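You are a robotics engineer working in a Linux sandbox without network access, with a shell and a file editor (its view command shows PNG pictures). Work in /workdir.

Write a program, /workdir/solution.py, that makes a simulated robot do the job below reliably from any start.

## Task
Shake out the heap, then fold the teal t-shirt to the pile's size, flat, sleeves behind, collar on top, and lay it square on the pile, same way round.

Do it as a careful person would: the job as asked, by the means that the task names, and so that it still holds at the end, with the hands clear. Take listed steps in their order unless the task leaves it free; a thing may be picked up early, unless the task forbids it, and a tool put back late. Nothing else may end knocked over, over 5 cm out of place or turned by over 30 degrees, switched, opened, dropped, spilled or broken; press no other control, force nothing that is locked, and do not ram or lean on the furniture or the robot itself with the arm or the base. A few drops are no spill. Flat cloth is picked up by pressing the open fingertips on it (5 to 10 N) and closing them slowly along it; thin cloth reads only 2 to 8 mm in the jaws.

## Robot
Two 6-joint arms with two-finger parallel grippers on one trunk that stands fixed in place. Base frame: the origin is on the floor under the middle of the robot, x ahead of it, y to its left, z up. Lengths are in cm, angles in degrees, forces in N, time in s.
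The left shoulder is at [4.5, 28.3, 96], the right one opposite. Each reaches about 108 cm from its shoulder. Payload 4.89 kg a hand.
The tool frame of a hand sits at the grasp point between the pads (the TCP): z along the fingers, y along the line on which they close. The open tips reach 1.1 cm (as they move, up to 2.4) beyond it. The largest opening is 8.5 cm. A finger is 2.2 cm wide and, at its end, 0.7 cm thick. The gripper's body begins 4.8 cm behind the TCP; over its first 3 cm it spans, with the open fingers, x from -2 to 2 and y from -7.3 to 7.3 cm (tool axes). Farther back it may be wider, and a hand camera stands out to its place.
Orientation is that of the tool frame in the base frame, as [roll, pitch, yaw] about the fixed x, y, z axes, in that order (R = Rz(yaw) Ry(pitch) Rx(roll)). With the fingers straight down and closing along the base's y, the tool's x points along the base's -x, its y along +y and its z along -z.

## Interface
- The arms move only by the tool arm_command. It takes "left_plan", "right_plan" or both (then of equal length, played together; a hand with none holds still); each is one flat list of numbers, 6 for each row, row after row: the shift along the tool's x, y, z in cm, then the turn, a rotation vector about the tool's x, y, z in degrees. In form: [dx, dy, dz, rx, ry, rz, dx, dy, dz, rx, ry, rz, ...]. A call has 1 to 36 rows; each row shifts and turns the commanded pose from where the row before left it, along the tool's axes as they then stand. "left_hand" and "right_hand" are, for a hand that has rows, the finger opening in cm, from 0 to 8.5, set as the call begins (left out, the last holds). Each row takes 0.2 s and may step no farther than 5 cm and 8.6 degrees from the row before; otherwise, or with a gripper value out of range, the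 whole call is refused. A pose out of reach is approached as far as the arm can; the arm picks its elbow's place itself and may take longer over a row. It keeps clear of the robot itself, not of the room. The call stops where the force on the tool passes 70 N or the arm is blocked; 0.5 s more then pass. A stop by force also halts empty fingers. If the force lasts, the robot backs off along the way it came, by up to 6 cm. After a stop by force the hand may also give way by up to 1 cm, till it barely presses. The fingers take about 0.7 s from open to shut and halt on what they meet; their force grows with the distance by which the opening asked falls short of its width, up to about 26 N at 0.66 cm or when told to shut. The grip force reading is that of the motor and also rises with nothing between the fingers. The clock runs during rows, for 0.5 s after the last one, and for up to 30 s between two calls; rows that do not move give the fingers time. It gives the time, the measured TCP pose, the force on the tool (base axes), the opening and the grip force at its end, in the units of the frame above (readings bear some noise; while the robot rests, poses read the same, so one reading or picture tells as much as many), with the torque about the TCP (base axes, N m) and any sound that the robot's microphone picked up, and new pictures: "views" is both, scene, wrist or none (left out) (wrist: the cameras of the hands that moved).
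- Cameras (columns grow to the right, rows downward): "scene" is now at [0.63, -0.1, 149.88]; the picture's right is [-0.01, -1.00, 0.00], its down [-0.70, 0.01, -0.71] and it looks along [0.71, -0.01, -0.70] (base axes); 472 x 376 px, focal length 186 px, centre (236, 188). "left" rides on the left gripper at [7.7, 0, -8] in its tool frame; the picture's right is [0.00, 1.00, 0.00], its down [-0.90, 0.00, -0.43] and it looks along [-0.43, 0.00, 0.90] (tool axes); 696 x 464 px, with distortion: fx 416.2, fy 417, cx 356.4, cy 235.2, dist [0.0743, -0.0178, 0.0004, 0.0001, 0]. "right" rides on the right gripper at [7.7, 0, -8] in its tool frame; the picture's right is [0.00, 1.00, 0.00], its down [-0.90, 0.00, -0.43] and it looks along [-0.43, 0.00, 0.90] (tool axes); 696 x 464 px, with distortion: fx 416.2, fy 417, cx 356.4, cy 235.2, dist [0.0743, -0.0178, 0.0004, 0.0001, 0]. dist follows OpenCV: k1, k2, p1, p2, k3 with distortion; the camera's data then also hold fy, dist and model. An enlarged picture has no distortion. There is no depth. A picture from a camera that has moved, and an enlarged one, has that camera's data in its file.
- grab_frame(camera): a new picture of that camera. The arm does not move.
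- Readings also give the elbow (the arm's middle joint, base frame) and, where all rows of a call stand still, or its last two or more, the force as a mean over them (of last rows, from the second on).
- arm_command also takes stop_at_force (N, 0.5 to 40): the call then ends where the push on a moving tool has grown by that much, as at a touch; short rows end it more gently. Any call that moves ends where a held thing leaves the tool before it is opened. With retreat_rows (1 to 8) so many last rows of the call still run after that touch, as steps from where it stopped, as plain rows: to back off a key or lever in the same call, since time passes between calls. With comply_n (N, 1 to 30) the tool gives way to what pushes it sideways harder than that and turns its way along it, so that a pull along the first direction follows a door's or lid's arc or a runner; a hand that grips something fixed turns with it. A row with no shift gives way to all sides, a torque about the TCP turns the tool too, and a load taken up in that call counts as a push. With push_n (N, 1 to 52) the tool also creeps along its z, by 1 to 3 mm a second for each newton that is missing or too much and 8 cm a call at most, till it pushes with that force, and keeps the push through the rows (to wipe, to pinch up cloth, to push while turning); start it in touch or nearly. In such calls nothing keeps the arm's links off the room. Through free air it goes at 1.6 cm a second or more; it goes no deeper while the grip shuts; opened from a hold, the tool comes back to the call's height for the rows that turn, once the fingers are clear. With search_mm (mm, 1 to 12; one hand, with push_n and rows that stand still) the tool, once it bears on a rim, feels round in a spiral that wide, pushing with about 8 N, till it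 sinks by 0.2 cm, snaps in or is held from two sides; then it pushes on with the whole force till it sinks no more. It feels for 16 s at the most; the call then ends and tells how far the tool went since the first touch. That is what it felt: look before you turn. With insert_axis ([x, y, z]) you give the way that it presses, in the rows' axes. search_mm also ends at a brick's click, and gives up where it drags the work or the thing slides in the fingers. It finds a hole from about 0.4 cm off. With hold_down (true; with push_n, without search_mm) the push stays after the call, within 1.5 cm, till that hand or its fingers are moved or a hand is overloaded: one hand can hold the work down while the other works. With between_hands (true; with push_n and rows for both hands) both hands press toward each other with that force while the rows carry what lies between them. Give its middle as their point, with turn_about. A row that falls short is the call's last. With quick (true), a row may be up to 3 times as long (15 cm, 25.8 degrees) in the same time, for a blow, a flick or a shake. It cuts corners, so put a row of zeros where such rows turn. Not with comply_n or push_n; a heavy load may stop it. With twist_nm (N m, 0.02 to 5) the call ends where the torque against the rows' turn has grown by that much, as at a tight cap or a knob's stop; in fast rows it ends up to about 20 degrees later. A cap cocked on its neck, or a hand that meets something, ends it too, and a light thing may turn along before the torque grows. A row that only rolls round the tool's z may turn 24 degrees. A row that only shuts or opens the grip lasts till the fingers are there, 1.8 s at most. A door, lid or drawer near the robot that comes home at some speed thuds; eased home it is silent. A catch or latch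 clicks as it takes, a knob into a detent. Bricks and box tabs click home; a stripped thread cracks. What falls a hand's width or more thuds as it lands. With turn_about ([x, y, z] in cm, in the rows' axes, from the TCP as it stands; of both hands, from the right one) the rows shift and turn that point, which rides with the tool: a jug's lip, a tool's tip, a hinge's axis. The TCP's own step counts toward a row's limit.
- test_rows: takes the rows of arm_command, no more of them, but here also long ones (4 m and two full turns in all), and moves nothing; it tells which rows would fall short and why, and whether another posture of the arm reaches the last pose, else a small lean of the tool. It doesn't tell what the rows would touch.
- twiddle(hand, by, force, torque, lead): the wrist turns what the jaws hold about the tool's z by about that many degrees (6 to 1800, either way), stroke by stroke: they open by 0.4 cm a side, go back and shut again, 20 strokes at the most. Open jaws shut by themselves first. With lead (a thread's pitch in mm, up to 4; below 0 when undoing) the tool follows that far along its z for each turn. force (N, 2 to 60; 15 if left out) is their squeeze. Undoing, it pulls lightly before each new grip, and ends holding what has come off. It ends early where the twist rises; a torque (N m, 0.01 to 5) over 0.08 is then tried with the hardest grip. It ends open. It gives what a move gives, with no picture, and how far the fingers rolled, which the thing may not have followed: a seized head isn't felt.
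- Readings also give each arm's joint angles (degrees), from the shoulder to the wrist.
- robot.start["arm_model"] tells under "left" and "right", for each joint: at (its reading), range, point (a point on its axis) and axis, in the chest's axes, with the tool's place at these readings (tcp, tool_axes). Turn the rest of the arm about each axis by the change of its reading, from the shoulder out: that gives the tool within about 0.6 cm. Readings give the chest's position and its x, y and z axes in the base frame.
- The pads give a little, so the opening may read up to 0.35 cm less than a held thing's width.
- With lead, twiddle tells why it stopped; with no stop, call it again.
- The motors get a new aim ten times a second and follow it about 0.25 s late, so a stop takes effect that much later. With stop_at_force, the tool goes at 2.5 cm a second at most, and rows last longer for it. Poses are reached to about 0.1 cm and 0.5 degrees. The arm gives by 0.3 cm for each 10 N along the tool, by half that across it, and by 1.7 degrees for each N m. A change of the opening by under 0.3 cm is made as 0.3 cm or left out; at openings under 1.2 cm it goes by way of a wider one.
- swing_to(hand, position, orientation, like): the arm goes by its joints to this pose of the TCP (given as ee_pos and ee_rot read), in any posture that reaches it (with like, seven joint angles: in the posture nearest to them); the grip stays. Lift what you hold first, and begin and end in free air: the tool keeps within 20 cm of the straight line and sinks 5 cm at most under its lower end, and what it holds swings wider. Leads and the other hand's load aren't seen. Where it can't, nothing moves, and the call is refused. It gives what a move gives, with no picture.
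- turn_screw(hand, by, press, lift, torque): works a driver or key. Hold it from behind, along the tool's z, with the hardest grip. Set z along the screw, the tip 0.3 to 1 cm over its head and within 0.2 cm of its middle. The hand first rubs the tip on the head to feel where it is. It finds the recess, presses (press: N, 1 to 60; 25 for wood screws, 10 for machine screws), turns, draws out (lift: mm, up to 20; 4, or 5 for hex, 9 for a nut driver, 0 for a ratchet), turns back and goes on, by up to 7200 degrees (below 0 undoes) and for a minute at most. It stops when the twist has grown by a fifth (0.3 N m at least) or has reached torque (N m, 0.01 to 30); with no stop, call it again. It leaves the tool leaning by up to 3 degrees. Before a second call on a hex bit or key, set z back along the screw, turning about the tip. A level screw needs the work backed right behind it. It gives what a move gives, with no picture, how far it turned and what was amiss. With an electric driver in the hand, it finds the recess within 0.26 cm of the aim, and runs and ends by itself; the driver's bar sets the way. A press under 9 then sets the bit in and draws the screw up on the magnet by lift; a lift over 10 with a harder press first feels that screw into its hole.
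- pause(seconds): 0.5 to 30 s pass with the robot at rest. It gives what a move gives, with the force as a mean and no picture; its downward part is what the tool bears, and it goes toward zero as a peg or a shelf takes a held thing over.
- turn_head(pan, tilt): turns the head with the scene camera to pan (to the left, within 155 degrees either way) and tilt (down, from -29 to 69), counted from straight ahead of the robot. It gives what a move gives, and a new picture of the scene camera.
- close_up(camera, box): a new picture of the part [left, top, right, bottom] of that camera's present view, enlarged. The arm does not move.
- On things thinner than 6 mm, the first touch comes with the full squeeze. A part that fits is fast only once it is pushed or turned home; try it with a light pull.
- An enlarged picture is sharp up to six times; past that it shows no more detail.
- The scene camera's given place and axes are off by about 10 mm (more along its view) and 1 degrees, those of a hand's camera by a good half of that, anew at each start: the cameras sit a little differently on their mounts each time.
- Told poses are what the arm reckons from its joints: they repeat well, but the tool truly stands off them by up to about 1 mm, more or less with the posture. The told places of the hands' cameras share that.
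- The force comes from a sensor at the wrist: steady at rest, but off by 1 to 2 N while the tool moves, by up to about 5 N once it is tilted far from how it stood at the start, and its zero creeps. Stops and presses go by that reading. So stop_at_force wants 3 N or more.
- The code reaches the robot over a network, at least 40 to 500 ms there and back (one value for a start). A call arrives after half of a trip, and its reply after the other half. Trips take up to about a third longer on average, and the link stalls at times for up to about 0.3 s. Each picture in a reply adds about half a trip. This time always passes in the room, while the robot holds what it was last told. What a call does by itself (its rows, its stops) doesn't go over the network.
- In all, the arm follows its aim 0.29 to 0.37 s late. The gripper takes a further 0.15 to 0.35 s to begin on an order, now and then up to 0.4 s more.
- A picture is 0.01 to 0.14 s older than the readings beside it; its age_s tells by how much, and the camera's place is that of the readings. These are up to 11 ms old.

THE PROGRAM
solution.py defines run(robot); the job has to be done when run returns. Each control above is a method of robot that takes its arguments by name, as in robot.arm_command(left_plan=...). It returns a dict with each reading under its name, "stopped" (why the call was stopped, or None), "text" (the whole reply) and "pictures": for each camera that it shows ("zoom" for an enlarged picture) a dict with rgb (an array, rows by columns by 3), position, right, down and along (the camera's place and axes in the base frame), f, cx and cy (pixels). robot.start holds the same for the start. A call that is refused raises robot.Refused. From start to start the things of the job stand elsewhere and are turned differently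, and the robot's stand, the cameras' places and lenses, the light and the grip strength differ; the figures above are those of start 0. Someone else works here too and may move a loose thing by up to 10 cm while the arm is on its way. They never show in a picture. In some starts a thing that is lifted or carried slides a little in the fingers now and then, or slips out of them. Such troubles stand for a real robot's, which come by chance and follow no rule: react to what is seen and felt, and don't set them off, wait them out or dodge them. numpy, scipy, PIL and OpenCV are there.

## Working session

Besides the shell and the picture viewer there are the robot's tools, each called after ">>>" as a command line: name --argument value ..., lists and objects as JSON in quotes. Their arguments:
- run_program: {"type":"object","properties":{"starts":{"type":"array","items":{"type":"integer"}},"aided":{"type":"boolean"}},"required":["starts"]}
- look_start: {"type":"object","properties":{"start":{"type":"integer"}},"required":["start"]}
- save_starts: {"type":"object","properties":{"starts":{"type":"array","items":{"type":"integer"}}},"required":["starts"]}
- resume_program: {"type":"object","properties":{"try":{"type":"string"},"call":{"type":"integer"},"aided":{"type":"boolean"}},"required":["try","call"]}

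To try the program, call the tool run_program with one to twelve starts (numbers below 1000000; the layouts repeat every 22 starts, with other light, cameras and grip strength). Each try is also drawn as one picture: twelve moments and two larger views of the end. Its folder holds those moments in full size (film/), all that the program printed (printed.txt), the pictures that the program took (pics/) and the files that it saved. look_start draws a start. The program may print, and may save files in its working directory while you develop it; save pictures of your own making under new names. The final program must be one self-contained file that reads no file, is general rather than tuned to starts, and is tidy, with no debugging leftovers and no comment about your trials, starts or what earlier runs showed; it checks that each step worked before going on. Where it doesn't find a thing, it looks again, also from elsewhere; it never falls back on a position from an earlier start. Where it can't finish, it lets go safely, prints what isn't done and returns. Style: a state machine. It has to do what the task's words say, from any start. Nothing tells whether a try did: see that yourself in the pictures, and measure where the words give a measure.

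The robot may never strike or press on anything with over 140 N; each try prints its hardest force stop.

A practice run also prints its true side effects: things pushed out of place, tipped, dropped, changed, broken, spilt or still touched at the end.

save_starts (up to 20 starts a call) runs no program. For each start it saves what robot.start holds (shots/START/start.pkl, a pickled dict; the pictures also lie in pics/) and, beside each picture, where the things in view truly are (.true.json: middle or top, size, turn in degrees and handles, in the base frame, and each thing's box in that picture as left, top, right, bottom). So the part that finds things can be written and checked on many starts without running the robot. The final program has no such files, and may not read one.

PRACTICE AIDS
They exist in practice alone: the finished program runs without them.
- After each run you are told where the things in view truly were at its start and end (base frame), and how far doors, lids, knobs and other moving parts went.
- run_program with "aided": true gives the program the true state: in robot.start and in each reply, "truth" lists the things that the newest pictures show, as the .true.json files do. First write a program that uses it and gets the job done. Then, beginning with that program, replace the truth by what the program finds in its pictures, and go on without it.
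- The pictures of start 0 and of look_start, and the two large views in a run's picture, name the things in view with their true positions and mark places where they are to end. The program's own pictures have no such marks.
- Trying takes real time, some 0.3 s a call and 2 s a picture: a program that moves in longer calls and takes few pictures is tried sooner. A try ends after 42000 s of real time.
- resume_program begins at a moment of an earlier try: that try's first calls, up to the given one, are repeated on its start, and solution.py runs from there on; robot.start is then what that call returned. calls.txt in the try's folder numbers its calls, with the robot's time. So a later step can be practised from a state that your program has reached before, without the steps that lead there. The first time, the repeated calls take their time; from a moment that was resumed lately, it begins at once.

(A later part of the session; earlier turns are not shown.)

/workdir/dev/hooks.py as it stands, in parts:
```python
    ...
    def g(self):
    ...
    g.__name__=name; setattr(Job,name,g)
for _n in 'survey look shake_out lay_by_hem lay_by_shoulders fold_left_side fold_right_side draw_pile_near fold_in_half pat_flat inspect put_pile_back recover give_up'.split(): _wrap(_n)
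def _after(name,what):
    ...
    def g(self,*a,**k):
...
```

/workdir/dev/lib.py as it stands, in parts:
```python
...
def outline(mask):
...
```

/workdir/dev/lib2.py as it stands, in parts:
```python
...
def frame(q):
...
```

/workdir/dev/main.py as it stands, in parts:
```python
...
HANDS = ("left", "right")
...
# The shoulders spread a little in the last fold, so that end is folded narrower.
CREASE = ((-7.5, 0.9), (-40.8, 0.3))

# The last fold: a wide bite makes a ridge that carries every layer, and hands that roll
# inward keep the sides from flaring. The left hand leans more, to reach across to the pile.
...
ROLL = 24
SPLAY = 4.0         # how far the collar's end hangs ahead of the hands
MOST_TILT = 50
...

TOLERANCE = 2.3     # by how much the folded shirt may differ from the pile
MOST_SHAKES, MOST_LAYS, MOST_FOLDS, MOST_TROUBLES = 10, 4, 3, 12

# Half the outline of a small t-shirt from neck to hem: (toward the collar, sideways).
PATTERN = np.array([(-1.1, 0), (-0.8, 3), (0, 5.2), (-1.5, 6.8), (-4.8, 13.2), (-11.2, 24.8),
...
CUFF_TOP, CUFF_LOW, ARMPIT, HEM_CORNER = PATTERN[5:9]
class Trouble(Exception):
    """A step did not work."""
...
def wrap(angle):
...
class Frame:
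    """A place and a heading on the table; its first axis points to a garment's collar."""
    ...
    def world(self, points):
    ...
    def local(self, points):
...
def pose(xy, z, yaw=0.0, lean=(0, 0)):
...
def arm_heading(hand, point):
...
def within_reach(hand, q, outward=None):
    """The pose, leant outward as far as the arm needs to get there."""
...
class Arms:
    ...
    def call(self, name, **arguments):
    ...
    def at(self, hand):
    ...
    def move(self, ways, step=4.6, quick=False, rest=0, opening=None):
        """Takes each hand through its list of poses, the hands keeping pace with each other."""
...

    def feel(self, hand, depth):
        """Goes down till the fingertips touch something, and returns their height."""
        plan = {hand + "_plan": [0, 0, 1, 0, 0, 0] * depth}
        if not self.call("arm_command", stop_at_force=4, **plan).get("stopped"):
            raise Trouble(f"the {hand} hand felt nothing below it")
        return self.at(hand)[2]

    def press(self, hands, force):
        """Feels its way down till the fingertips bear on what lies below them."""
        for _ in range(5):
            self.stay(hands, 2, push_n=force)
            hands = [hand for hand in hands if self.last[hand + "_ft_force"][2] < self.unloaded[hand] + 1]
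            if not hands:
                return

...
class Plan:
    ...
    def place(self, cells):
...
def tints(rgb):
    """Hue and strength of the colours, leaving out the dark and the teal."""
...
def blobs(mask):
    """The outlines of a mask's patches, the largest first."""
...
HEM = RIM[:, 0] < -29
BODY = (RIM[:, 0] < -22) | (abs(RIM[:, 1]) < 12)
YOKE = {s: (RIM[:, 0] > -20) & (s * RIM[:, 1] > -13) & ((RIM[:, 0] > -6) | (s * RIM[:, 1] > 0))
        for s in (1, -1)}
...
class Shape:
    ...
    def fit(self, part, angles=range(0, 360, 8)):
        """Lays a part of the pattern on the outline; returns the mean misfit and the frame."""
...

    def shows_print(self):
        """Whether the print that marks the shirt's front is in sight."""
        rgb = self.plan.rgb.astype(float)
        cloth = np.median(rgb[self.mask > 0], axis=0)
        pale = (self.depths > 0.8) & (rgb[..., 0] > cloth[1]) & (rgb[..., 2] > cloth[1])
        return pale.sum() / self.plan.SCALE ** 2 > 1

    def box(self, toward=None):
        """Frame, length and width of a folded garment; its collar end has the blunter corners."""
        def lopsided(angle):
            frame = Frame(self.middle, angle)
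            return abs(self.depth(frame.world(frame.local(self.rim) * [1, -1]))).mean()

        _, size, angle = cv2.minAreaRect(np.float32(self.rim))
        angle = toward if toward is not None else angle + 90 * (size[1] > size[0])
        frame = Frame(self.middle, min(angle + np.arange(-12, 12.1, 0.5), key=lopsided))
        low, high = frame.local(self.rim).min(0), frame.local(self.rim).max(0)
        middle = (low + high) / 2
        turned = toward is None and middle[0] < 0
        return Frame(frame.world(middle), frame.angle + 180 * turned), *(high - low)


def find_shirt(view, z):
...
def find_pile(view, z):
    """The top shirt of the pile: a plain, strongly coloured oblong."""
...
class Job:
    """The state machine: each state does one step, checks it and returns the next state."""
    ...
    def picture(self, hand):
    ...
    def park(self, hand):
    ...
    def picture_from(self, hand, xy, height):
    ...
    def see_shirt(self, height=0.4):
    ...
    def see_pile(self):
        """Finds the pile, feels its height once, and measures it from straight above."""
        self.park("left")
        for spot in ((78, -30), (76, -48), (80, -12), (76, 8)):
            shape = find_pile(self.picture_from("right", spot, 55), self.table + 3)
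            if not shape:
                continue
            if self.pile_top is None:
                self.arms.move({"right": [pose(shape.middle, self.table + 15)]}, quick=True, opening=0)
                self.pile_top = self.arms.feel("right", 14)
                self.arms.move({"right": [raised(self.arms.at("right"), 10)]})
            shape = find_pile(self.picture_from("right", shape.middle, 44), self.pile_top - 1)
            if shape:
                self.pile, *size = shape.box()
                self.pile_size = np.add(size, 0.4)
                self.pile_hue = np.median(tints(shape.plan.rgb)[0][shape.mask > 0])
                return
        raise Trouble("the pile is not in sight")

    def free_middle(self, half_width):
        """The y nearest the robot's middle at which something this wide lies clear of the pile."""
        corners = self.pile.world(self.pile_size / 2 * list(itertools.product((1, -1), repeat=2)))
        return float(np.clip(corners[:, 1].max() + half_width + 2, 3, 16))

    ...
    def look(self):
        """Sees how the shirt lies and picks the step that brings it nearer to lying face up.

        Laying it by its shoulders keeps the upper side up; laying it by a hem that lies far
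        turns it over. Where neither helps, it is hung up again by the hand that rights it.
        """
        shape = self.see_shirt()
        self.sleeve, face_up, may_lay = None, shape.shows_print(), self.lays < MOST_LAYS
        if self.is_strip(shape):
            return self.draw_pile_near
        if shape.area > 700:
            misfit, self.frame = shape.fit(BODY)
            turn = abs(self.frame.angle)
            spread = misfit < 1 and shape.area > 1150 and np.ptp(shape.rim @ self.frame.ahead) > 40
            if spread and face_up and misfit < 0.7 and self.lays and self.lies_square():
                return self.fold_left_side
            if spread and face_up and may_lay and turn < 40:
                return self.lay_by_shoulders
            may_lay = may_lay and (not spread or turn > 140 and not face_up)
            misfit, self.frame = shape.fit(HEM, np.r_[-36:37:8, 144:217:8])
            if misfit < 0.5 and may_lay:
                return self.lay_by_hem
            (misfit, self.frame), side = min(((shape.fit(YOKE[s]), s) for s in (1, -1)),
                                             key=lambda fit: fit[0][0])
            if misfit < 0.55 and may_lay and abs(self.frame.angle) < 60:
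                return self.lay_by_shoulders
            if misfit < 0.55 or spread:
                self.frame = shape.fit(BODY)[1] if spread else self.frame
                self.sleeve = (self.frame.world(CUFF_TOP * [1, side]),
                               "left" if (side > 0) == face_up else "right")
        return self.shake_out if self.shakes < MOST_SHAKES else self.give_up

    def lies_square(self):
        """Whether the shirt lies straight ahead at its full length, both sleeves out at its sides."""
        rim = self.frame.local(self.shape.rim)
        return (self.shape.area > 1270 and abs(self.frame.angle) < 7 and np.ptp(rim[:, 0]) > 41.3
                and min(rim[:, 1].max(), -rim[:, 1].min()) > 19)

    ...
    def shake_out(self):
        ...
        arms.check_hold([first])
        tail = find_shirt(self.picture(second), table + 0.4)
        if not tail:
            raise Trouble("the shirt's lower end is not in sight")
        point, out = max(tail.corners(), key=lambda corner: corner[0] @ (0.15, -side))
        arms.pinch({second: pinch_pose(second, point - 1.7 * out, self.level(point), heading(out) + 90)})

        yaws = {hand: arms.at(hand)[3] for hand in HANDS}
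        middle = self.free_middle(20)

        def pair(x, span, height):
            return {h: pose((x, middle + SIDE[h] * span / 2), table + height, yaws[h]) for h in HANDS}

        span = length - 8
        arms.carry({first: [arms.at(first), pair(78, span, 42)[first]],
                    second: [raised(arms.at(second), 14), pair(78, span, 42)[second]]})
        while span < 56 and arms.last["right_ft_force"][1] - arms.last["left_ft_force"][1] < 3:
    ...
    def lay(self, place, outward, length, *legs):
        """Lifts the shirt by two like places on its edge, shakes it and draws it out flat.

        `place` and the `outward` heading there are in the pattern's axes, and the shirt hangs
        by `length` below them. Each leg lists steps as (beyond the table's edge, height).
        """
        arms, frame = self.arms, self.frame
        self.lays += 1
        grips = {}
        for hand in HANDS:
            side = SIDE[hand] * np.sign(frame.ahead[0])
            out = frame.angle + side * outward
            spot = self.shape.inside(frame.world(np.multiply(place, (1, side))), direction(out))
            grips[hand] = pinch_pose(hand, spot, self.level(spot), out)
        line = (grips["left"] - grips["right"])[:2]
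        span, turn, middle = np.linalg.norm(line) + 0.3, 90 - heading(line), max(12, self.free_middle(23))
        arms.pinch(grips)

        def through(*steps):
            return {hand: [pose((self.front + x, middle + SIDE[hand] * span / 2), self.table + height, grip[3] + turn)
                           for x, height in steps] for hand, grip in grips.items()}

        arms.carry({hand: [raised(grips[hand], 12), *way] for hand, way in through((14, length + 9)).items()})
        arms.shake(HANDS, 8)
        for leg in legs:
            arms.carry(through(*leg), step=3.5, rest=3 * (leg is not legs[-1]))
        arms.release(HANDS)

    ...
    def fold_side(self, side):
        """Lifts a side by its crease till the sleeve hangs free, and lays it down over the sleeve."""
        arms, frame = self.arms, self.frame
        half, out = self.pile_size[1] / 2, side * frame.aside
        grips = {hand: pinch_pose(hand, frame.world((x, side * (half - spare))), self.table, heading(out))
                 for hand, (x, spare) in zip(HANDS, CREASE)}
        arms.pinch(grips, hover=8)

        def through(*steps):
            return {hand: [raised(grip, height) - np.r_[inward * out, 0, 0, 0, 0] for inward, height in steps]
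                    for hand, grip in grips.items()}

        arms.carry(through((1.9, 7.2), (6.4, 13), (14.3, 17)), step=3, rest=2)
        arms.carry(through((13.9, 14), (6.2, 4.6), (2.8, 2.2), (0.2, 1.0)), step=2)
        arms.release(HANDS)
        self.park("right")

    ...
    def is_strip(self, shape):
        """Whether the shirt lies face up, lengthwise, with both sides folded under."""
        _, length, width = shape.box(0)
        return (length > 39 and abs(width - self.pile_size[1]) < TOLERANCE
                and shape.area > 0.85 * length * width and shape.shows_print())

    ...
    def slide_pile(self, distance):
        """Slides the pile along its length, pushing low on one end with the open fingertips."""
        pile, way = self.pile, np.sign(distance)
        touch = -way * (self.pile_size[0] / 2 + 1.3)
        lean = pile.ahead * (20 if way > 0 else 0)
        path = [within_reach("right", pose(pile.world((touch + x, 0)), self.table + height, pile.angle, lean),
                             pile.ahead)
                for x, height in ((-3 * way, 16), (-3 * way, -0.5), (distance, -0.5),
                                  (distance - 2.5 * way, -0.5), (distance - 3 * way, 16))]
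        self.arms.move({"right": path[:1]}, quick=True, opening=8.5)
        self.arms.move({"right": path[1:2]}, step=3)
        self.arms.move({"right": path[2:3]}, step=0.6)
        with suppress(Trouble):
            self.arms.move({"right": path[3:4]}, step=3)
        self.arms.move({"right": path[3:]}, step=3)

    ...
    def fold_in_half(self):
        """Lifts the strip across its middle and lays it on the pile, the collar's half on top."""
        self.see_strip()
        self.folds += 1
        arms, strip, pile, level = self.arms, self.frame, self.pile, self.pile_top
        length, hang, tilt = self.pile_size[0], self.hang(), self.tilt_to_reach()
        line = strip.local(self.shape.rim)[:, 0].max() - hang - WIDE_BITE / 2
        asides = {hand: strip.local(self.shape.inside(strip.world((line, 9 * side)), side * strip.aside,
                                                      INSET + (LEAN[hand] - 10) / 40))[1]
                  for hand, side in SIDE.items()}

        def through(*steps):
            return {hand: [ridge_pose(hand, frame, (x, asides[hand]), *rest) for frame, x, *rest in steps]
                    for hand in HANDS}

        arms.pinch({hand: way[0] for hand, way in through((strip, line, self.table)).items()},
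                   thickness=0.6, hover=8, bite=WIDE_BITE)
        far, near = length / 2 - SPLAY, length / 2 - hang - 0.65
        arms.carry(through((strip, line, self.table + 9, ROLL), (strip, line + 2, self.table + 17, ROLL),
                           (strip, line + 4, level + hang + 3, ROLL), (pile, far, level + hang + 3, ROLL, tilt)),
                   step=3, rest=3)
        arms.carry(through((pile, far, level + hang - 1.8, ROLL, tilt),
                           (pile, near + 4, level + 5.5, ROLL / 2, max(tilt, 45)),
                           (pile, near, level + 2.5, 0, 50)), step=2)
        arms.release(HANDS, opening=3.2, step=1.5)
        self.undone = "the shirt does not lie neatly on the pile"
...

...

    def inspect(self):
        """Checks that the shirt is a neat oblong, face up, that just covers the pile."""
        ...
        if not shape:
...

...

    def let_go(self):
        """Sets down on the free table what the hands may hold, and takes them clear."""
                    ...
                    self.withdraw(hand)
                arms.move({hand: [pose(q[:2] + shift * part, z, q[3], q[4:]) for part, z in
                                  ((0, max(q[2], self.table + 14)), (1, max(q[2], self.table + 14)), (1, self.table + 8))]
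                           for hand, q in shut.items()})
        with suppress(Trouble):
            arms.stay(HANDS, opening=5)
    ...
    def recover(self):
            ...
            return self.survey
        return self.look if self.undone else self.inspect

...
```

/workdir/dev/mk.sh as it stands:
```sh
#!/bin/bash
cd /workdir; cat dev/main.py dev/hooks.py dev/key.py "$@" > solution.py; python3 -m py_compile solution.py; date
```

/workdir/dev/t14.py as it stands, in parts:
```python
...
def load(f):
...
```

>>> resume_program --try "025_start75" --call 13

```text
start 75: the program crashed; ended at 17 s after 0 calls; force stops 0; side effects: none; picture: runs/030_start75/film.png
truly, at the start (base frame, cm): small teal t-shirt middle [73.5, 2.5, 76.2], its own corners (two of the hem, then the upper outer ends) [[67.4, 2.1, 73.1], [70.9, 1.5, 73.2], [76.9, -6.7, 73.1], [68.4, 10.0, 73.1]], the middle of its top edge [83.2, 0.7, 73.2], 21% lying open; folded small t-shirt middle [86.0, -31.2, 76.1], turned -79.0 degrees; folded small t-shirt middle [86.0, -30.3, 74.0], turned -82.0 degrees
truly, at the end (base frame, cm): small teal t-shirt middle [73.5, 2.5, 76.2], its own corners (two of the hem, then the upper outer ends) [[67.4, 2.1, 73.1], [70.9, 1.5, 73.2], [76.9, -6.7, 73.1], [68.4, 10.0, 73.1]], the middle of its top edge [83.2, 0.7, 73.2], 21% lying open; folded small t-shirt middle [86.0, -31.2, 76.1], turned -79.0 degrees; folded small t-shirt middle [86.0, -30.3, 74.0], turned -82.0 degrees; pan ring middle [87.5, -67.0, 74.2], turned -70.0 degrees
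['t: 17.3', 'left_ee_pos: [54.02, 35.99, 107.35]', 'left_ee_rot: [179.8, -0.1, 179.9]', 'left_ft_force: [-1.0, -0.4, 0.2]', 'left_wrist_torque: [0.06, -0.15, 0.0]', 'left_width: 8.53', 'left_finger_force: 0.1', 'left_joint angles: [-8.8, -2.7, 0.0, 102.9, 100.1, 90.2, -9.0]', 'left_elbow: [4.1, 41.01, 138.5]', 'right_ee_pos: [85.71, -31.27, 90.38]', 'right_ee_rot: [-179.9, 0.2, 179.9]', 'right_ft_force: [0.0, -0.2, 0.5]', 'right_width: 0.0'] None
Traceback (most recent call last):
  File "solution.py", line 1104, in run
    raise SystemError('probe only')
SystemError: probe only
```

```bash
cd /workdir; python3 - <<'EOF'
p='dev/main.py'; s=open(p).read()
def rep(a,b):
    global s
    assert s.count(a)==1,(s.count(a),a)
    s=s.replace(a,b)
def block(a,b,new):
    global s
    i=s.index(a); j=s.index(b,i); s=s[:i]+new+s[j:]
block("    def feel(self, hand, depth):","    def press(self",'''    def feel(self, hand):
        """Creeps down till the fingertips touch something, and returns their height."""
        plan = {hand + "_plan": [0, 0, 0.12, 0, 0, 0] * 36}
        for _ in range(3):
            if self.call("arm_command", stop_at_force=4, **plan).get("stopped"):
                return self.at(hand)[2]
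        raise Trouble(f"the {hand} hand felt nothing below it")

''')
rep('pose(shape.middle, self.table + 15)]}, quick=True, opening=0)','pose(shape.middle, self.table + 11)]}, quick=True, opening=0)')
rep('self.arms.feel("right", 14)','self.arms.feel("right")')
rep("corners[:, 1].max() + half_width + 2, 3, 16))","corners[:, 1].max() + half_width + 2, 12, 16))")
rep('"""The y nearest the robot\'s middle at which something this wide lies clear of the pile."""','"""A y within reach of both hands at which something this wide lies clear of the pile."""')
rep("max(12, self.free_middle(23))","self.free_middle(23)")
rep("self.free_middle(20)","self.free_middle(28)")
rep("""CREASE = ((-7.5, 0.9), (-40.8, 0.3))
""","""CREASE = ((-7.5, 0.9), (-40.8, 0.3))
DRIFT = 0.3         # how far the collar moves to the right as the sides go under
""")
rep("side * (half - spare)))","side * (half - spare) - DRIFT))")
rep("""TOLERANCE = 2.3     # by how much the folded shirt may differ from the pile
MOST_SHAKES, MOST_LAYS, MOST_FOLDS, MOST_TROUBLES = 10, 4, 3, 12""","""TOLERANCE = 2.3     # by how much the folded shirt may differ from the pile
OVERHANG = 1.5      # how far it may stand out over the pile's edges
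OFF_CENTRE = 1.8    # how far the collar may lie from its middle
MOST_SHAKES, MOST_LAYS, MOST_FOLDS, MOST_TROUBLES = 12, 5, 4, 12""")
block("    def shows_print(self):","    def box(self",'''    def print_spots(self):
        """The places where the pale print shows that marks the middle of the shirt's front."""
        rgb = self.plan.rgb.astype(float)
        cloth = np.median(rgb[self.mask > 0], axis=0)
        pale = (self.depths > 0.8) & (rgb[..., 0] > cloth[1]) & (rgb[..., 2] > cloth[1])
        return self.plan.place(np.argwhere(pale))

    def shows_print(self):
        return len(self.print_spots()) > self.plan.SCALE ** 2

    def is_centred(self, frame):
        """Whether the front lies on top, its middle on the frame's first axis."""
        aside = frame.local(self.print_spots())[:, 1]
        return self.shows_print() and abs(np.percentile(aside, (2, 98)).mean()) < OFF_CENTRE

''')
block("        shape = self.see_shirt()\n        self.sleeve, face_up","    def lies_square",'''        shape = self.see_shirt()
        if self.is_strip(shape):
            return self.draw_pile_near
        pile = find_pile(self.picture("right"), self.pile_top - 1)
        self.pile = pile.box()[0] if pile else self.pile
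        self.sleeve, face_up = None, shape.shows_print()
        if shape.area > 700:
            misfit, body = shape.fit(BODY)
            self.frame, turn = body, abs(body.angle)
            spread = misfit < 1 and shape.area > 1150 and np.ptp(shape.rim @ body.ahead) > 40
            if face_up and misfit < 0.6 and self.lays and self.lies_square():
                return self.fold_left_side
            may_lay = self.lays < MOST_LAYS and (not spread or (turn < 40 if face_up else turn > 140))
            misfit, self.frame = shape.fit(HEM, np.r_[-36:37:8, 144:217:8])
            if misfit < 0.5 and may_lay:
                return self.lay_by_hem
            (misfit, self.frame), side = min(((shape.fit(YOKE[s]), s) for s in (1, -1)),
                                             key=lambda fit: fit[0][0])
            if misfit < 0.55 or spread:
                self.frame = body if spread else self.frame
                if may_lay and abs(self.frame.angle) < 60:
                    return self.lay_by_shoulders
                self.sleeve = (self.frame.world(CUFF_TOP * [1, side]),
                               "left" if (side > 0) == face_up else "right")
        return self.shake_out if self.shakes < MOST_SHAKES else self.give_up

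''')
rep("self.shape.area > 1270 and abs(self.frame.angle) < 7 and np.ptp(rim[:, 0]) > 41.3","self.shape.area > 1290 and abs(self.frame.angle) < 7 and np.ptp(rim[:, 0]) > 41.8")
rep("-rim[:, 1].min()) > 19)","-rim[:, 1].min()) > 18.5)")
rep("""        _, length, width = shape.box(0)
        return (length > 39""","""        frame, length, width = shape.box(0)
        return (length > 39""")
rep("0.85 * length * width and shape.shows_print())","0.85 * length * width and shape.is_centred(frame))")
rep("length / 2 - hang - 0.65","length / 2 - hang - 0.9")
rep("SPLAY = 4.0 ","SPLAY = 4.2 ")
block("    def inspect(self):","    def let_go(self):",'''    def covers_pile(self):
        """Whether the shirt is a neat oblong, face up, that just covers the pile."""
        self.park("left")
        shape = find_shirt(self.picture_from("right", self.pile.origin, 44), self.pile_top + 1.5)
        if not shape:
            raise Trouble("the shirt is not on the pile")
        self.shape = shape
        self.frame, *size = shape.box(self.pile.angle)
        hue, strength = tints(shape.plan.rgb)
        pile = blobs((strength > 115) & (abs(wrap(hue - self.pile_hue)) < 20) & (shape.depths > -8))
        both = np.vstack([shape.rim, *(shape.plan.place(blob[:, 0, ::-1]) for blob in pile)])
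        spread = np.ptp(self.frame.local(both), axis=0) - np.minimum(size, self.pile_size)
        return spread.max() < TOLERANCE and shape.area > 0.85 * np.prod(size) and shape.is_centred(self.frame)

    def inspect(self):
        """Checks the shirt against the pile's outline."""
        if not self.covers_pile() or (abs(self.pile.local(self.shape.rim)) > self.pile_size / 2 + OVERHANG).any():
            return self.start_over
        self.undone = None
        return self.put_pile_back if self.drawn > 1.5 else None

    def put_pile_back(self):
        distance, self.drawn = self.drawn, 0.0
        self.slide_pile(distance + 1.2)
        self.pile = Frame(self.pile.world((distance, 0)), self.pile.angle)
        return self.last_look

    def last_look(self):
        return None if self.covers_pile() else self.start_over

    def start_over(self):
        self.undone = "the shirt does not lie neatly on the pile"
        if self.folds >= MOST_FOLDS:
            return self.give_up
        print(f"Starting over: {self.undone}.")
        return self.look

''')
rep("return self.look if self.undone else self.inspect","return self.look if self.undone else self.last_look")
open(p,'w').write(s)
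EOF
sed -i 's/inspect put_pile_back recover/inspect put_pile_back last_look start_over recover/' dev/hooks.py
cat dev/t16.py; python3 -m py_compile dev/main.py; awk 'length>120' dev/main.py
```

```text
# offline check of look() and of the lays' reach on saved plans
import sys; sys.path.insert(0,'dev')
from t11 import *
import main
class FakeArms:
    def pinch(s,g,**k): s.g=g
    def carry(s,w,**k):
        for h,way in w.items():
            for q in way:
                r=within_reach(h,q); s.lean=max(s.lean,np.hypot(*r[4:])); s.tw=max(s.tw,abs(wrap(q[3]-arm_heading(h,q))))
    def shake(s,*a): pass
    def release(s,*a): pass
for f in sorted(glob.glob(sys.argv[1])):
    S=shape_of(f); J=Job.__new__(Job); J.shape=S; J.see_shirt=lambda: S; J.lays=int(sys.argv[2]); J.shakes=0; J.laid_by=sys.argv[3]; J.pile_size=np.array([22.7,18.7]); J.pile=Frame((80,-34),0); J.table=73; J.front=59.7; J.pile_top=77.2
    J.arms=FakeArms(); J.arms.lean=J.arms.tw=0
    n=J.look(); x=''
    if n.__name__.startswith('lay'):
        try: n(); x=(J.arms.g['left'].round(),J.arms.g['right'].round(),round(J.arms.lean),round(J.arms.tw))
        except Trouble as e: x=e
    print(f[5:],round(S.area),S.shows_print(),n.__name__,J.sleeve and J.sleeve[1],x)
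                                  ((0, max(q[2], self.table + 14)), (1, max(q[2], self.table + 14)), (1, self.table + 8))]
```

```bash
cd /workdir; python3 - <<'EOF'
p='dev/main.py'; s=open(p).read()
def rep(a,b):
    global s
    assert s.count(a)==1,(s.count(a),a)
    s=s.replace(a,b)
rep("self.pile = pile.box()[0] if pile else self.pile","self.pile = pile.box(self.pile.angle)[0] if pile else self.pile")
rep("""                arms.move({hand: [pose(q[:2] + shift * part, z, q[3], q[4:]) for part, z in
                                  ((0, max(q[2], self.table + 14)), (1, max(q[2], self.table + 14)), (1, self.table + 8))]
                           for hand, q in shut.items()})
""","""                arms.move({hand: [pose(q[:2] + shift * part, z, q[3], q[4:]) for part, z in steps]
                           for hand, q in shut.items()})
""")
rep("""            with suppress(Trouble):
                for hand in set(HANDS)""","""            high = max(self.table + 14, *(q[2] for q in shut.values()))
            steps = (0, high), (1, high), (1, self.table + 8)
            with suppress(Trouble):
                for hand in set(HANDS)""")
open(p,'w').write(s)
EOF
cat > dev/t24.py <<'EOF'
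# offline check of look() and of the lays' reach on saved pictures
import sys; sys.path.insert(0,'dev')
from t11 import *
from t14 import load
class FakeArms:
    def pinch(s,g,**k): s.g=g
    def carry(s,w,**k):
        for h,way in w.items():
            for q in way:
                r=within_reach(h,q); s.lean=max(s.lean,np.hypot(*r[4:])); s.tw=max(s.tw,abs(wrap(q[3]-arm_heading(h,q))))
    def shake(s,*a): pass
    def release(s,*a): pass
for r in sys.argv[1:]:
  R=load(r+'/pics/010_right.png')
  for f in sorted(glob.glob(r+'/pics/*_left.png')):
    v=load(f)
    if v['position'][2]<135 or int(os.path.basename(f)[:3])<25: continue
    S=find_shirt(v,73.4)
    if not S: continue
    J=Job.__new__(Job); J.shape=S; J.see_shirt=lambda: S; J.picture=lambda h:R; J.lays=1; J.shakes=0; J.pile_size=np.array([22.7,18.7]); J.pile=find_pile(load(r+'/pics/020_right.png'),76.2).box()[0]; P=J.pile; J.table=73; J.front=59.7; J.pile_top=77.2; J.sleeve=None
    J.arms=FakeArms(); J.arms.lean=J.arms.tw=0
    n=J.look(); x=''
    if n.__name__.startswith('lay'):
        try: n(); x=(J.arms.g['left'].round()[:2],J.arms.g['right'].round()[:2],round(J.arms.lean),round(J.arms.tw))
        except Trouble as e: x=e
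    print(f[9:],round(S.area),S.shows_print(),n.__name__,J.sleeve and J.sleeve[1],x)
  print('   pile',P.local(J.pile.origin).round(1),round(J.pile.angle-P.angle),J.free_middle(28))
EOF
python3 dev/t24.py runs/025_start7[136] runs/025_start81 runs/025_start70
```

```text
start71/pics/055_left.png 903 True lay_by_shoulders None (array([85.,  9.]), array([ 71., -15.]), 17, 83)
start71/pics/071_left.png 1360 True fold_left_side None 
start71/pics/086_left.png 1047 True shake_out None 
start71/pics/101_left.png 736 True draw_pile_near None 
start71/pics/121_left.png 737 True draw_pile_near None 
start71/pics/142_left.png 403 True shake_out None 
start71/pics/170_left.png 762 False shake_out None 
start71/pics/204_left.png 765 False shake_out None 
start71/pics/234_left.png 784 False lay_by_shoulders None (array([83.,  1.]), array([ 63., -21.]), 16, 110)
start71/pics/248_left.png 1226 True lay_by_hem None (array([63., 25.]), array([67., -1.]), 52, 89)
start71/pics/255_left.png 1227 True lay_by_hem None (array([63., 25.]), array([67., -1.]), 52, 89)
start71/pics/263_left.png 1225 True lay_by_hem None (array([63., 25.]), array([67., -1.]), 52, 89)
start71/pics/270_left.png 1226 True lay_by_hem None (array([63., 25.]), array([67., -1.]), 52, 89)
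start71/pics/298_left.png 910 True lay_by_shoulders None (array([85.,  2.]), array([ 65., -17.]), 17, 117)
start71/pics/311_left.png 1283 True lay_by_hem None (array([62., 25.]), array([65., -1.]), 52, 89)
start71/pics/324_left.png 1018 True shake_out None 
start71/pics/337_left.png 708 True shake_out None 
start71/pics/344_left.png 707 True shake_out None 
   pile [0. 0.] 0 12.0
start73/pics/059_left.png 943 True lay_by_shoulders None (array([87.,  9.]), array([ 71., -14.]), 17, 88)
start73/pics/091_left.png 952 True lay_by_shoulders None (array([87.,  8.]), array([ 72., -14.]), 17, 88)
start73/pics/121_left.png 952 True lay_by_shoulders None (array([88.,  8.]), array([ 72., -14.]), 17, 88)
start73/pics/156_left.png 975 True lay_by_shoulders None (array([88.,  8.]), array([ 72., -15.]), 17, 88)
start73/pics/193_left.png 392 False shake_out None 
start73/pics/222_left.png 1054 False lay_by_hem None the shirt is not drawn out to its length
start73/pics/236_left.png 1119 True lay_by_hem None (array([62., 25.]), array([62., -2.]), 52, 89)
start73/pics/248_left.png 1369 True fold_left_side None 
start73/pics/260_left.png 1013 True shake_out None 
start73/pics/272_left.png 664 True draw_pile_near None 
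start73/pics/280_left.png 665 True draw_pile_near None 
   pile [0. 0.] 0 15.701138367104074
start76/pics/058_left.png 1050 True lay_by_shoulders None (array([89.,  6.]), array([ 72., -17.]), 17, 89)
start76/pics/073_left.png 1259 True lay_by_hem None (array([65., 22.]), array([69., -4.]), 52, 89)
start76/pics/089_left.png 1256 True lay_by_hem None (array([60., 26.]), array([60., -0.]), 52, 88)
start76/pics/103_left.png 1470 True fold_left_side None 
start76/pics/117_left.png 1112 True shake_out None 
start76/pics/130_left.png 794 True draw_pile_near None 
start76/pics/149_left.png 794 True draw_pile_near None 
   pile [0. 0.] 0 12.0
start81/pics/051_left.png 783 False lay_by_hem None the shirt is not drawn out to its length
start81/pics/067_left.png 736 False lay_by_hem None the shirt is not drawn out to its length
start81/pics/076_left.png 736 False lay_by_hem None the shirt is not drawn out to its length
start81/pics/092_left.png 1086 True lay_by_hem None (array([59., 25.]), array([58., -1.]), 52, 90)
start81/pics/106_left.png 1405 True fold_left_side None 
start81/pics/133_left.png 945 False lay_by_hem None the shirt is not drawn out to its length
start81/pics/147_left.png 1158 True lay_by_hem None (array([60., 26.]), array([60., -1.]), 52, 88)
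start81/pics/160_left.png 1321 True lay_by_hem None (array([63., 23.]), array([65., -3.]), 52, 88)
start81/pics/172_left.png 1347 True lay_by_hem None (array([64., 24.]), array([66., -3.]), 52, 88)
start81/pics/185_left.png 1049 True shake_out None 
start81/pics/197_left.png 744 True draw_pile_near None 
start81/pics/215_left.png 745 True draw_pile_near None 
   pile [0. 0.] 0 12.0
start70/pics/059_left.png 1028 True lay_by_shoulders None (array([88.,  8.]), array([ 70., -14.]), 17, 116)
start70/pics/076_left.png 1390 True fold_left_side None 
start70/pics/091_left.png 1073 True shake_out None 
start70/pics/105_left.png 720 True draw_pile_near None 
start70/pics/113_left.png 719 True draw_pile_near None 
   pile [0. 0.] 0 15.83254542020883
```

```bash
cd /workdir; rm -rf keep; cp dev/main.py dev/main_031.py; cp dev/main.py solution.py; python3 -m py_compile solution.py
```

```text
(no output)
```

>>> run_program --starts '[82,83,84,85,86,87,88,89,90,91,95,102]' --aided false

```text
start 82: the program ran to its end; ended at 268 s after 122 calls; force stops 0; side effects: none; picture: runs/031_start82/film.png
truly, at the start (base frame, cm): small teal t-shirt middle [73.5, 2.5, 76.2], its own corners (two of the hem, then the upper outer ends) [[67.4, 2.1, 73.1], [70.9, 1.5, 73.2], [76.9, -6.7, 73.1], [68.4, 10.0, 73.1]], the middle of its top edge [83.2, 0.7, 73.2], 21% lying open; folded small t-shirt middle [81.2, -38.3, 76.1], turned -105.0 degrees; folded small t-shirt middle [81.0, -38.0, 74.0], turned -107.0 degrees
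truly, at the end (base frame, cm): small teal t-shirt middle [80.1, -37.8, 78.5], its own corners (two of the hem, then the upper outer ends) [[86.2, -38.2, 77.8], [86.3, -42.7, 77.8], [86.4, -35.0, 79.6], [83.4, -39.2, 78.4]], the middle of its top edge [90.7, -39.1, 77.3], 27% lying open; folded small t-shirt middle [81.2, -38.5, 76.1], turned -102.0 degrees

start 83: the program ran to its end; ended at 254 s after 122 calls; force stops 0; side effects: none; picture: runs/031_start83/film.png
truly, at the start (base frame, cm): small teal t-shirt middle [73.5, 2.5, 76.2], its own corners (two of the hem, then the upper outer ends) [[67.4, 2.1, 73.1], [70.9, 1.5, 73.2], [76.9, -6.7, 73.1], [68.4, 10.0, 73.1]], the middle of its top edge [83.2, 0.7, 73.2], 21% lying open; folded small t-shirt middle [79.2, -39.8, 76.1], turned -107.0 degrees; folded small t-shirt middle [79.0, -39.4, 74.0], turned -109.0 degrees
truly, at the end (base frame, cm): small teal t-shirt middle [78.7, -39.6, 78.5], its own corners (two of the hem, then the upper outer ends) [[87.5, -35.0, 77.3], [84.0, -43.7, 77.4], [83.7, -38.3, 78.2], [82.6, -41.0, 77.8]], the middle of its top edge [89.7, -44.3, 77.4], 30% lying open; folded small t-shirt middle [79.1, -40.0, 76.1], turned -105.0 degrees

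start 84: the program ran to its end; ended at 442 s after 179 calls; force stops 0; side effects: none; picture: runs/031_start84/film.png
truly, at the start (base frame, cm): small teal t-shirt middle [73.5, 2.5, 76.2], its own corners (two of the hem, then the upper outer ends) [[67.3, 2.1, 73.1], [70.9, 1.6, 73.2], [76.9, -6.7, 73.1], [68.4, 10.0, 73.1]], the middle of its top edge [83.2, 0.8, 73.2], 21% lying open; folded small t-shirt middle [86.4, -30.3, 76.1], turned -112.0 degrees; folded small t-shirt middle [86.3, -29.5, 74.0], turned -115.0 degrees
truly, at the end (base frame, cm): small teal t-shirt middle [85.4, -30.2, 78.4], its own corners (two of the hem, then the upper outer ends) [[94.0, -30.0, 77.5], [90.0, -35.3, 77.4], [90.5, -28.8, 79.0], [88.5, -32.2, 78.1]], the middle of its top edge [96.4, -33.3, 77.3], 29% lying open; folded small t-shirt middle [86.2, -30.6, 76.1], turned -109.0 degrees

start 85: the program ran to its end; ended at 246 s after 110 calls; force stops 0; side effects: none; picture: runs/031_start85/film.png
truly, at the start (base frame, cm): small teal t-shirt middle [73.5, 2.5, 76.2], its own corners (two of the hem, then the upper outer ends) [[67.3, 2.1, 73.1], [70.9, 1.6, 73.2], [76.9, -6.7, 73.1], [68.4, 10.0, 73.1]], the middle of its top edge [83.2, 0.8, 73.2], 21% lying open; folded small t-shirt middle [84.9, -24.5, 76.1], turned -86.0 degrees; folded small t-shirt middle [85.0, -24.0, 74.0], turned -89.0 degrees
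truly, at the end (base frame, cm): small teal t-shirt middle [83.6, -24.3, 78.4], its own corners (two of the hem, then the upper outer ends) [[89.4, -22.3, 77.6], [90.7, -27.2, 77.6], [89.8, -20.7, 78.3], [88.2, -25.3, 77.5]], the middle of its top edge [95.5, -23.9, 77.3], 31% lying open; folded small t-shirt middle [84.9, -24.5, 76.1], turned -86.0 degrees

start 86: the program ran to its end; ended at 515 s after 235 calls; force stops 0; side effects: none; picture: runs/031_start86/film.png
truly, at the start (base frame, cm): small teal t-shirt middle [73.5, 2.5, 76.2], its own corners (two of the hem, then the upper outer ends) [[67.4, 2.1, 73.1], [70.9, 1.5, 73.2], [76.9, -6.7, 73.1], [68.4, 10.0, 73.1]], the middle of its top edge [83.2, 0.7, 73.2], 21% lying open
truly, at the end (base frame, cm): small teal t-shirt middle [89.4, -27.1, 78.4], its own corners (two of the hem, then the upper outer ends) [[93.9, -21.0, 77.9], [97.5, -29.5, 78.3], [93.6, -22.4, 78.9], [94.6, -23.2, 77.3]], the middle of its top edge [100.2, -22.4, 77.3], 30% lying open; folded small t-shirt middle [90.7, -26.9, 76.1], turned -65.0 degrees
Starting over: the shirt does not lie neatly on the pile.
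shake_out: stopped in row 4 (right hand): the held thing left the tool; the commanded pose is now the measured one

start 87: the program ran to its end; ended at 289 s after 121 calls; force stops 0; side effects: none; picture: runs/031_start87/film.png
truly, at the start (base frame, cm): small teal t-shirt middle [73.5, 2.5, 76.2], its own corners (two of the hem, then the upper outer ends) [[67.4, 2.1, 73.1], [70.9, 1.5, 73.2], [76.9, -6.7, 73.1], [68.4, 10.0, 73.1]], the middle of its top edge [83.2, 0.7, 73.2], 21% lying open; folded small t-shirt middle [89.2, -25.5, 76.1], turned -102.0 degrees; folded small t-shirt middle [89.0, -25.4, 74.0], turned -105.0 degrees
truly, at the end (base frame, cm): small teal t-shirt middle [88.2, -25.3, 78.4], its own corners (two of the hem, then the upper outer ends) [[96.9, -23.7, 77.3], [94.8, -30.8, 77.5], [93.9, -23.3, 79.1], [92.7, -27.1, 77.8]], the middle of its top edge [99.1, -27.0, 77.6], 29% lying open; folded small t-shirt middle [88.8, -25.4, 76.1], turned -100.0 degrees

start 88: the program ran to its end; ended at 255 s after 109 calls; force stops 0; side effects: none; picture: runs/031_start88/film.png
truly, at the start (base frame, cm): small teal t-shirt middle [73.5, 2.5, 76.2], its own corners (two of the hem, then the upper outer ends) [[67.4, 2.1, 73.1], [70.9, 1.5, 73.2], [76.9, -6.7, 73.1], [68.4, 10.0, 73.1]], the middle of its top edge [83.2, 0.7, 73.2], 21% lying open; folded small t-shirt middle [87.8, -32.7, 76.1], turned -66.0 degrees; folded small t-shirt middle [87.5, -32.6, 74.0], turned -68.0 degrees
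truly, at the end (base frame, cm): small teal t-shirt middle [86.7, -33.1, 78.4], its own corners (two of the hem, then the upper outer ends) [[92.2, -26.8, 77.7], [95.3, -34.0, 77.5], [88.0, -26.8, 79.1], [93.0, -32.2, 77.5]], the middle of its top edge [97.7, -29.5, 77.3], 29% lying open; folded small t-shirt middle [87.8, -32.7, 76.1], turned -66.0 degrees

start 89: the program ran to its end; ended at 308 s after 124 calls; force stops 0; side effects: none; picture: runs/031_start89/film.png
truly, at the start (base frame, cm): small teal t-shirt middle [73.5, 2.5, 76.2], its own corners (two of the hem, then the upper outer ends) [[67.3, 2.1, 73.1], [70.9, 1.6, 73.2], [76.9, -6.7, 73.1], [68.4, 10.0, 73.1]], the middle of its top edge [83.2, 0.8, 73.2], 21% lying open; folded small t-shirt middle [90.4, -28.5, 76.1], turned -109.0 degrees; folded small t-shirt middle [90.2, -27.9, 74.0], turned -112.0 degrees; narrow chimney middle [70.0, -70.5, 76.5], turned -90.0 degrees
truly, at the end (base frame, cm): small teal t-shirt middle [89.3, -27.8, 78.5], its own corners (two of the hem, then the upper outer ends) [[97.6, -26.0, 77.6], [95.6, -33.3, 77.3], [95.2, -25.3, 79.2], [92.9, -30.8, 77.9]], the middle of its top edge [100.4, -31.1, 77.3], 29% lying open; folded small t-shirt middle [90.1, -28.3, 76.1], turned -104.0 degrees

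start 90: the program ran to its end; ended at 236 s after 104 calls; force stops 0; side effects: none; picture: runs/031_start90/film.png
truly, at the start (base frame, cm): small teal t-shirt middle [73.5, 2.5, 76.2], its own corners (two of the hem, then the upper outer ends) [[67.4, 2.1, 73.1], [70.9, 1.5, 73.2], [76.9, -6.7, 73.1], [68.4, 10.0, 73.1]], the middle of its top edge [83.2, 0.7, 73.2], 21% lying open; folded small t-shirt middle [80.4, -31.4, 76.1], turned -72.0 degrees; folded small t-shirt middle [80.2, -30.7, 74.0], turned -75.0 degrees
truly, at the end (base frame, cm): small teal t-shirt middle [79.2, -32.0, 78.5], its own corners (two of the hem, then the upper outer ends) [[84.1, -24.4, 77.3], [87.7, -33.8, 77.6], [81.3, -29.1, 78.9], [81.3, -31.9, 78.2]], the middle of its top edge [90.2, -28.3, 77.6], 29% lying open; folded small t-shirt middle [80.4, -31.4, 76.1], turned -72.0 degrees

start 91: the program ran to its end; ended at 230 s after 108 calls; force stops 0; side effects: none; picture: runs/031_start91/film.png
truly, at the start (base frame, cm): small teal t-shirt middle [73.5, 2.5, 76.2], its own corners (two of the hem, then the upper outer ends) [[67.3, 2.1, 73.1], [70.9, 1.6, 73.2], [76.9, -6.7, 73.1], [68.4, 10.0, 73.1]], the middle of its top edge [83.2, 0.8, 73.2], 21% lying open; folded small t-shirt middle [77.6, -40.0, 76.1], turned -88.0 degrees; folded small t-shirt middle [77.4, -39.7, 74.0], turned -91.0 degrees
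truly, at the end (base frame, cm): small teal t-shirt middle [76.1, -39.8, 78.5], its own corners (two of the hem, then the upper outer ends) [[82.7, -36.3, 77.3], [82.0, -43.5, 77.9], [81.5, -35.2, 78.9], [81.5, -42.8, 77.7]], the middle of its top edge [87.8, -38.6, 77.3], 29% lying open; folded small t-shirt middle [77.6, -40.0, 76.1], turned -88.0 degrees

start 95: the program ran to its end; ended at 252 s after 107 calls; force stops 0; side effects: none; picture: runs/031_start95/film.png
truly, at the start (base frame, cm): small teal t-shirt middle [73.5, 2.5, 76.2], its own corners (two of the hem, then the upper outer ends) [[67.4, 2.1, 73.1], [70.9, 1.5, 73.2], [76.9, -6.7, 73.1], [68.4, 10.0, 73.1]], the middle of its top edge [83.2, 0.7, 73.2], 21% lying open; folded small t-shirt middle [80.0, -27.6, 76.1], turned -112.0 degrees; folded small t-shirt middle [79.8, -26.8, 74.0], turned -114.0 degrees
truly, at the end (base frame, cm): small teal t-shirt middle [79.2, -27.0, 78.4], its own corners (two of the hem, then the upper outer ends) [[87.6, -23.0, 77.3], [80.0, -36.4, 78.1], [85.9, -26.3, 77.9], [82.2, -29.2, 78.0]], the middle of its top edge [90.6, -31.9, 77.3], 31% lying open; folded small t-shirt middle [80.0, -27.6, 76.1], turned -112.0 degrees

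start 102: the program ran to its end; ended at 259 s after 125 calls; force stops 0; side effects: none; picture: runs/031_start102/film.png
truly, at the start (base frame, cm): small teal t-shirt middle [73.5, 2.5, 76.2], its own corners (two of the hem, then the upper outer ends) [[67.4, 2.1, 73.1], [70.9, 1.5, 73.2], [76.9, -6.7, 73.1], [68.4, 10.0, 73.1]], the middle of its top edge [83.2, 0.7, 73.2], 21% lying open
truly, at the end (base frame, cm): small teal t-shirt middle [88.8, -35.6, 78.4], its own corners (two of the hem, then the upper outer ends) [[97.2, -33.6, 77.6], [96.0, -39.5, 77.7], [93.7, -31.8, 79.2], [92.7, -37.1, 78.3]], the middle of its top edge [100.1, -36.3, 77.3], 28% lying open; folded small t-shirt middle [89.7, -35.7, 76.1], turned -93.0 degrees
```

```bash
cd /workdir; mkdir -p keep; for r in runs/031_start*; do mkdir -p keep/$(basename $r); cp -r $r/pics $r/film keep/$(basename $r)/; done; python3 dev/t22.py runs/031_start*; python3 dev/ends.py runs/031_start*
```

```text
031_start102 145 far,left [0.4 0.1] near,right [0.2 0.2] size [23.1 19. ] 23.7x19.1 fill 0.93 ang -1.0 out area 0
031_start82 144 far,left [-0.7  0.8] near,right [ 0.3 -0.1] size [22.3 18.6] 22.3x18.6 fill 0.91 ang 6.0 out area 1
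031_start83 142 far,left [0.9 1.1] near,right [0.2 0.4] size [22.2 18.6] 23.3x20.0 fill 0.89 ang -0.5 out area 2
031_start84 209 far,left [0.6 0.7] near,right [-0.   0.2] size [22.4 18.7] 22.9x19.5 fill 0.91 ang 1.5 out area 0
031_start85 138 far,left [0.7 1.1] near,right [0.6 0.5] size [22.5 18.5] 23.8x20.2 fill 0.90 ang 0.0 out area 2
031_start86 131 far,left [0.2 1.2] near,right [0.5 1.5] size [22.8 18.6] 23.5x21.2 fill 0.87 ang 1.0 out area 6
031_start86 275 far,left [0.5 1.1] near,right [0.4 0.2] size [22.8 18.6] 23.6x19.9 fill 0.92 ang 0.5 out area 3
031_start87 143 far,left [0.6 0.2] near,right [-0.1  0.4] size [22.4 18.6] 22.9x19.3 fill 0.91 ang 0.0 out area 0
031_start88 138 far,left [0.2 0.4] near,right [0.3 0.1] size [22.8 18.7] 23.3x19.1 fill 0.92 ang -0.5 out area 0
031_start89 147 far,left [0.4 0.5] near,right [0.1 0.3] size [22.6 18.6] 23.1x19.4 fill 0.91 ang 0.5 out area 0
031_start90 131 far,left [ 0.6 -0.1] near,right [0. 0.] size [22.5 18.5] 23.2x18.3 fill 0.93 ang -1.0 out area 0
031_start91 136 far,left [0.5 1. ] near,right [ 0.5 -0.3] size [22.5 18.7] 23.0x18.8 fill 0.92 ang 5.0 out area 2
031_start95 135 far,left [0.8 0.6] near,right [0.  0.5] size [22.2 18.3] 23.0x19.4 fill 0.92 ang 0.5 out area 0
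runs/031_start102 [ 89.6 -36. ] -3.5 23.6 19.1 0.93
runs/031_start82 [ 79.9 -37.6] -8.0 21.8 18.9 0.92
runs/031_start83 [ 79.5 -40. ] -12.0 23.2 19.9 0.9
runs/031_start84 [ 85.7 -30.8] -17.5 22.9 19.5 0.91
runs/031_start85 [ 84.8 -24.1] 4.5 23.8 20.2 0.9
runs/031_start86 [ 90.  -27.5] 25.5 23.6 19.9 0.92
runs/031_start87 [ 88.7 -25.3] -9.5 22.9 19.3 0.91
runs/031_start88 [ 87.4 -32.5] 24.0 23.3 19.1 0.91
runs/031_start89 [ 90.2 -27.8] -12.0 22.9 19.5 0.91
runs/031_start90 [ 80.4 -32.3] 17.0 23.2 18.3 0.93
runs/031_start91 [ 76.4 -40.1] 7.0 23.0 18.8 0.92
runs/031_start95 [ 79.7 -27.5] -20.5 23.0 19.4 0.92
```

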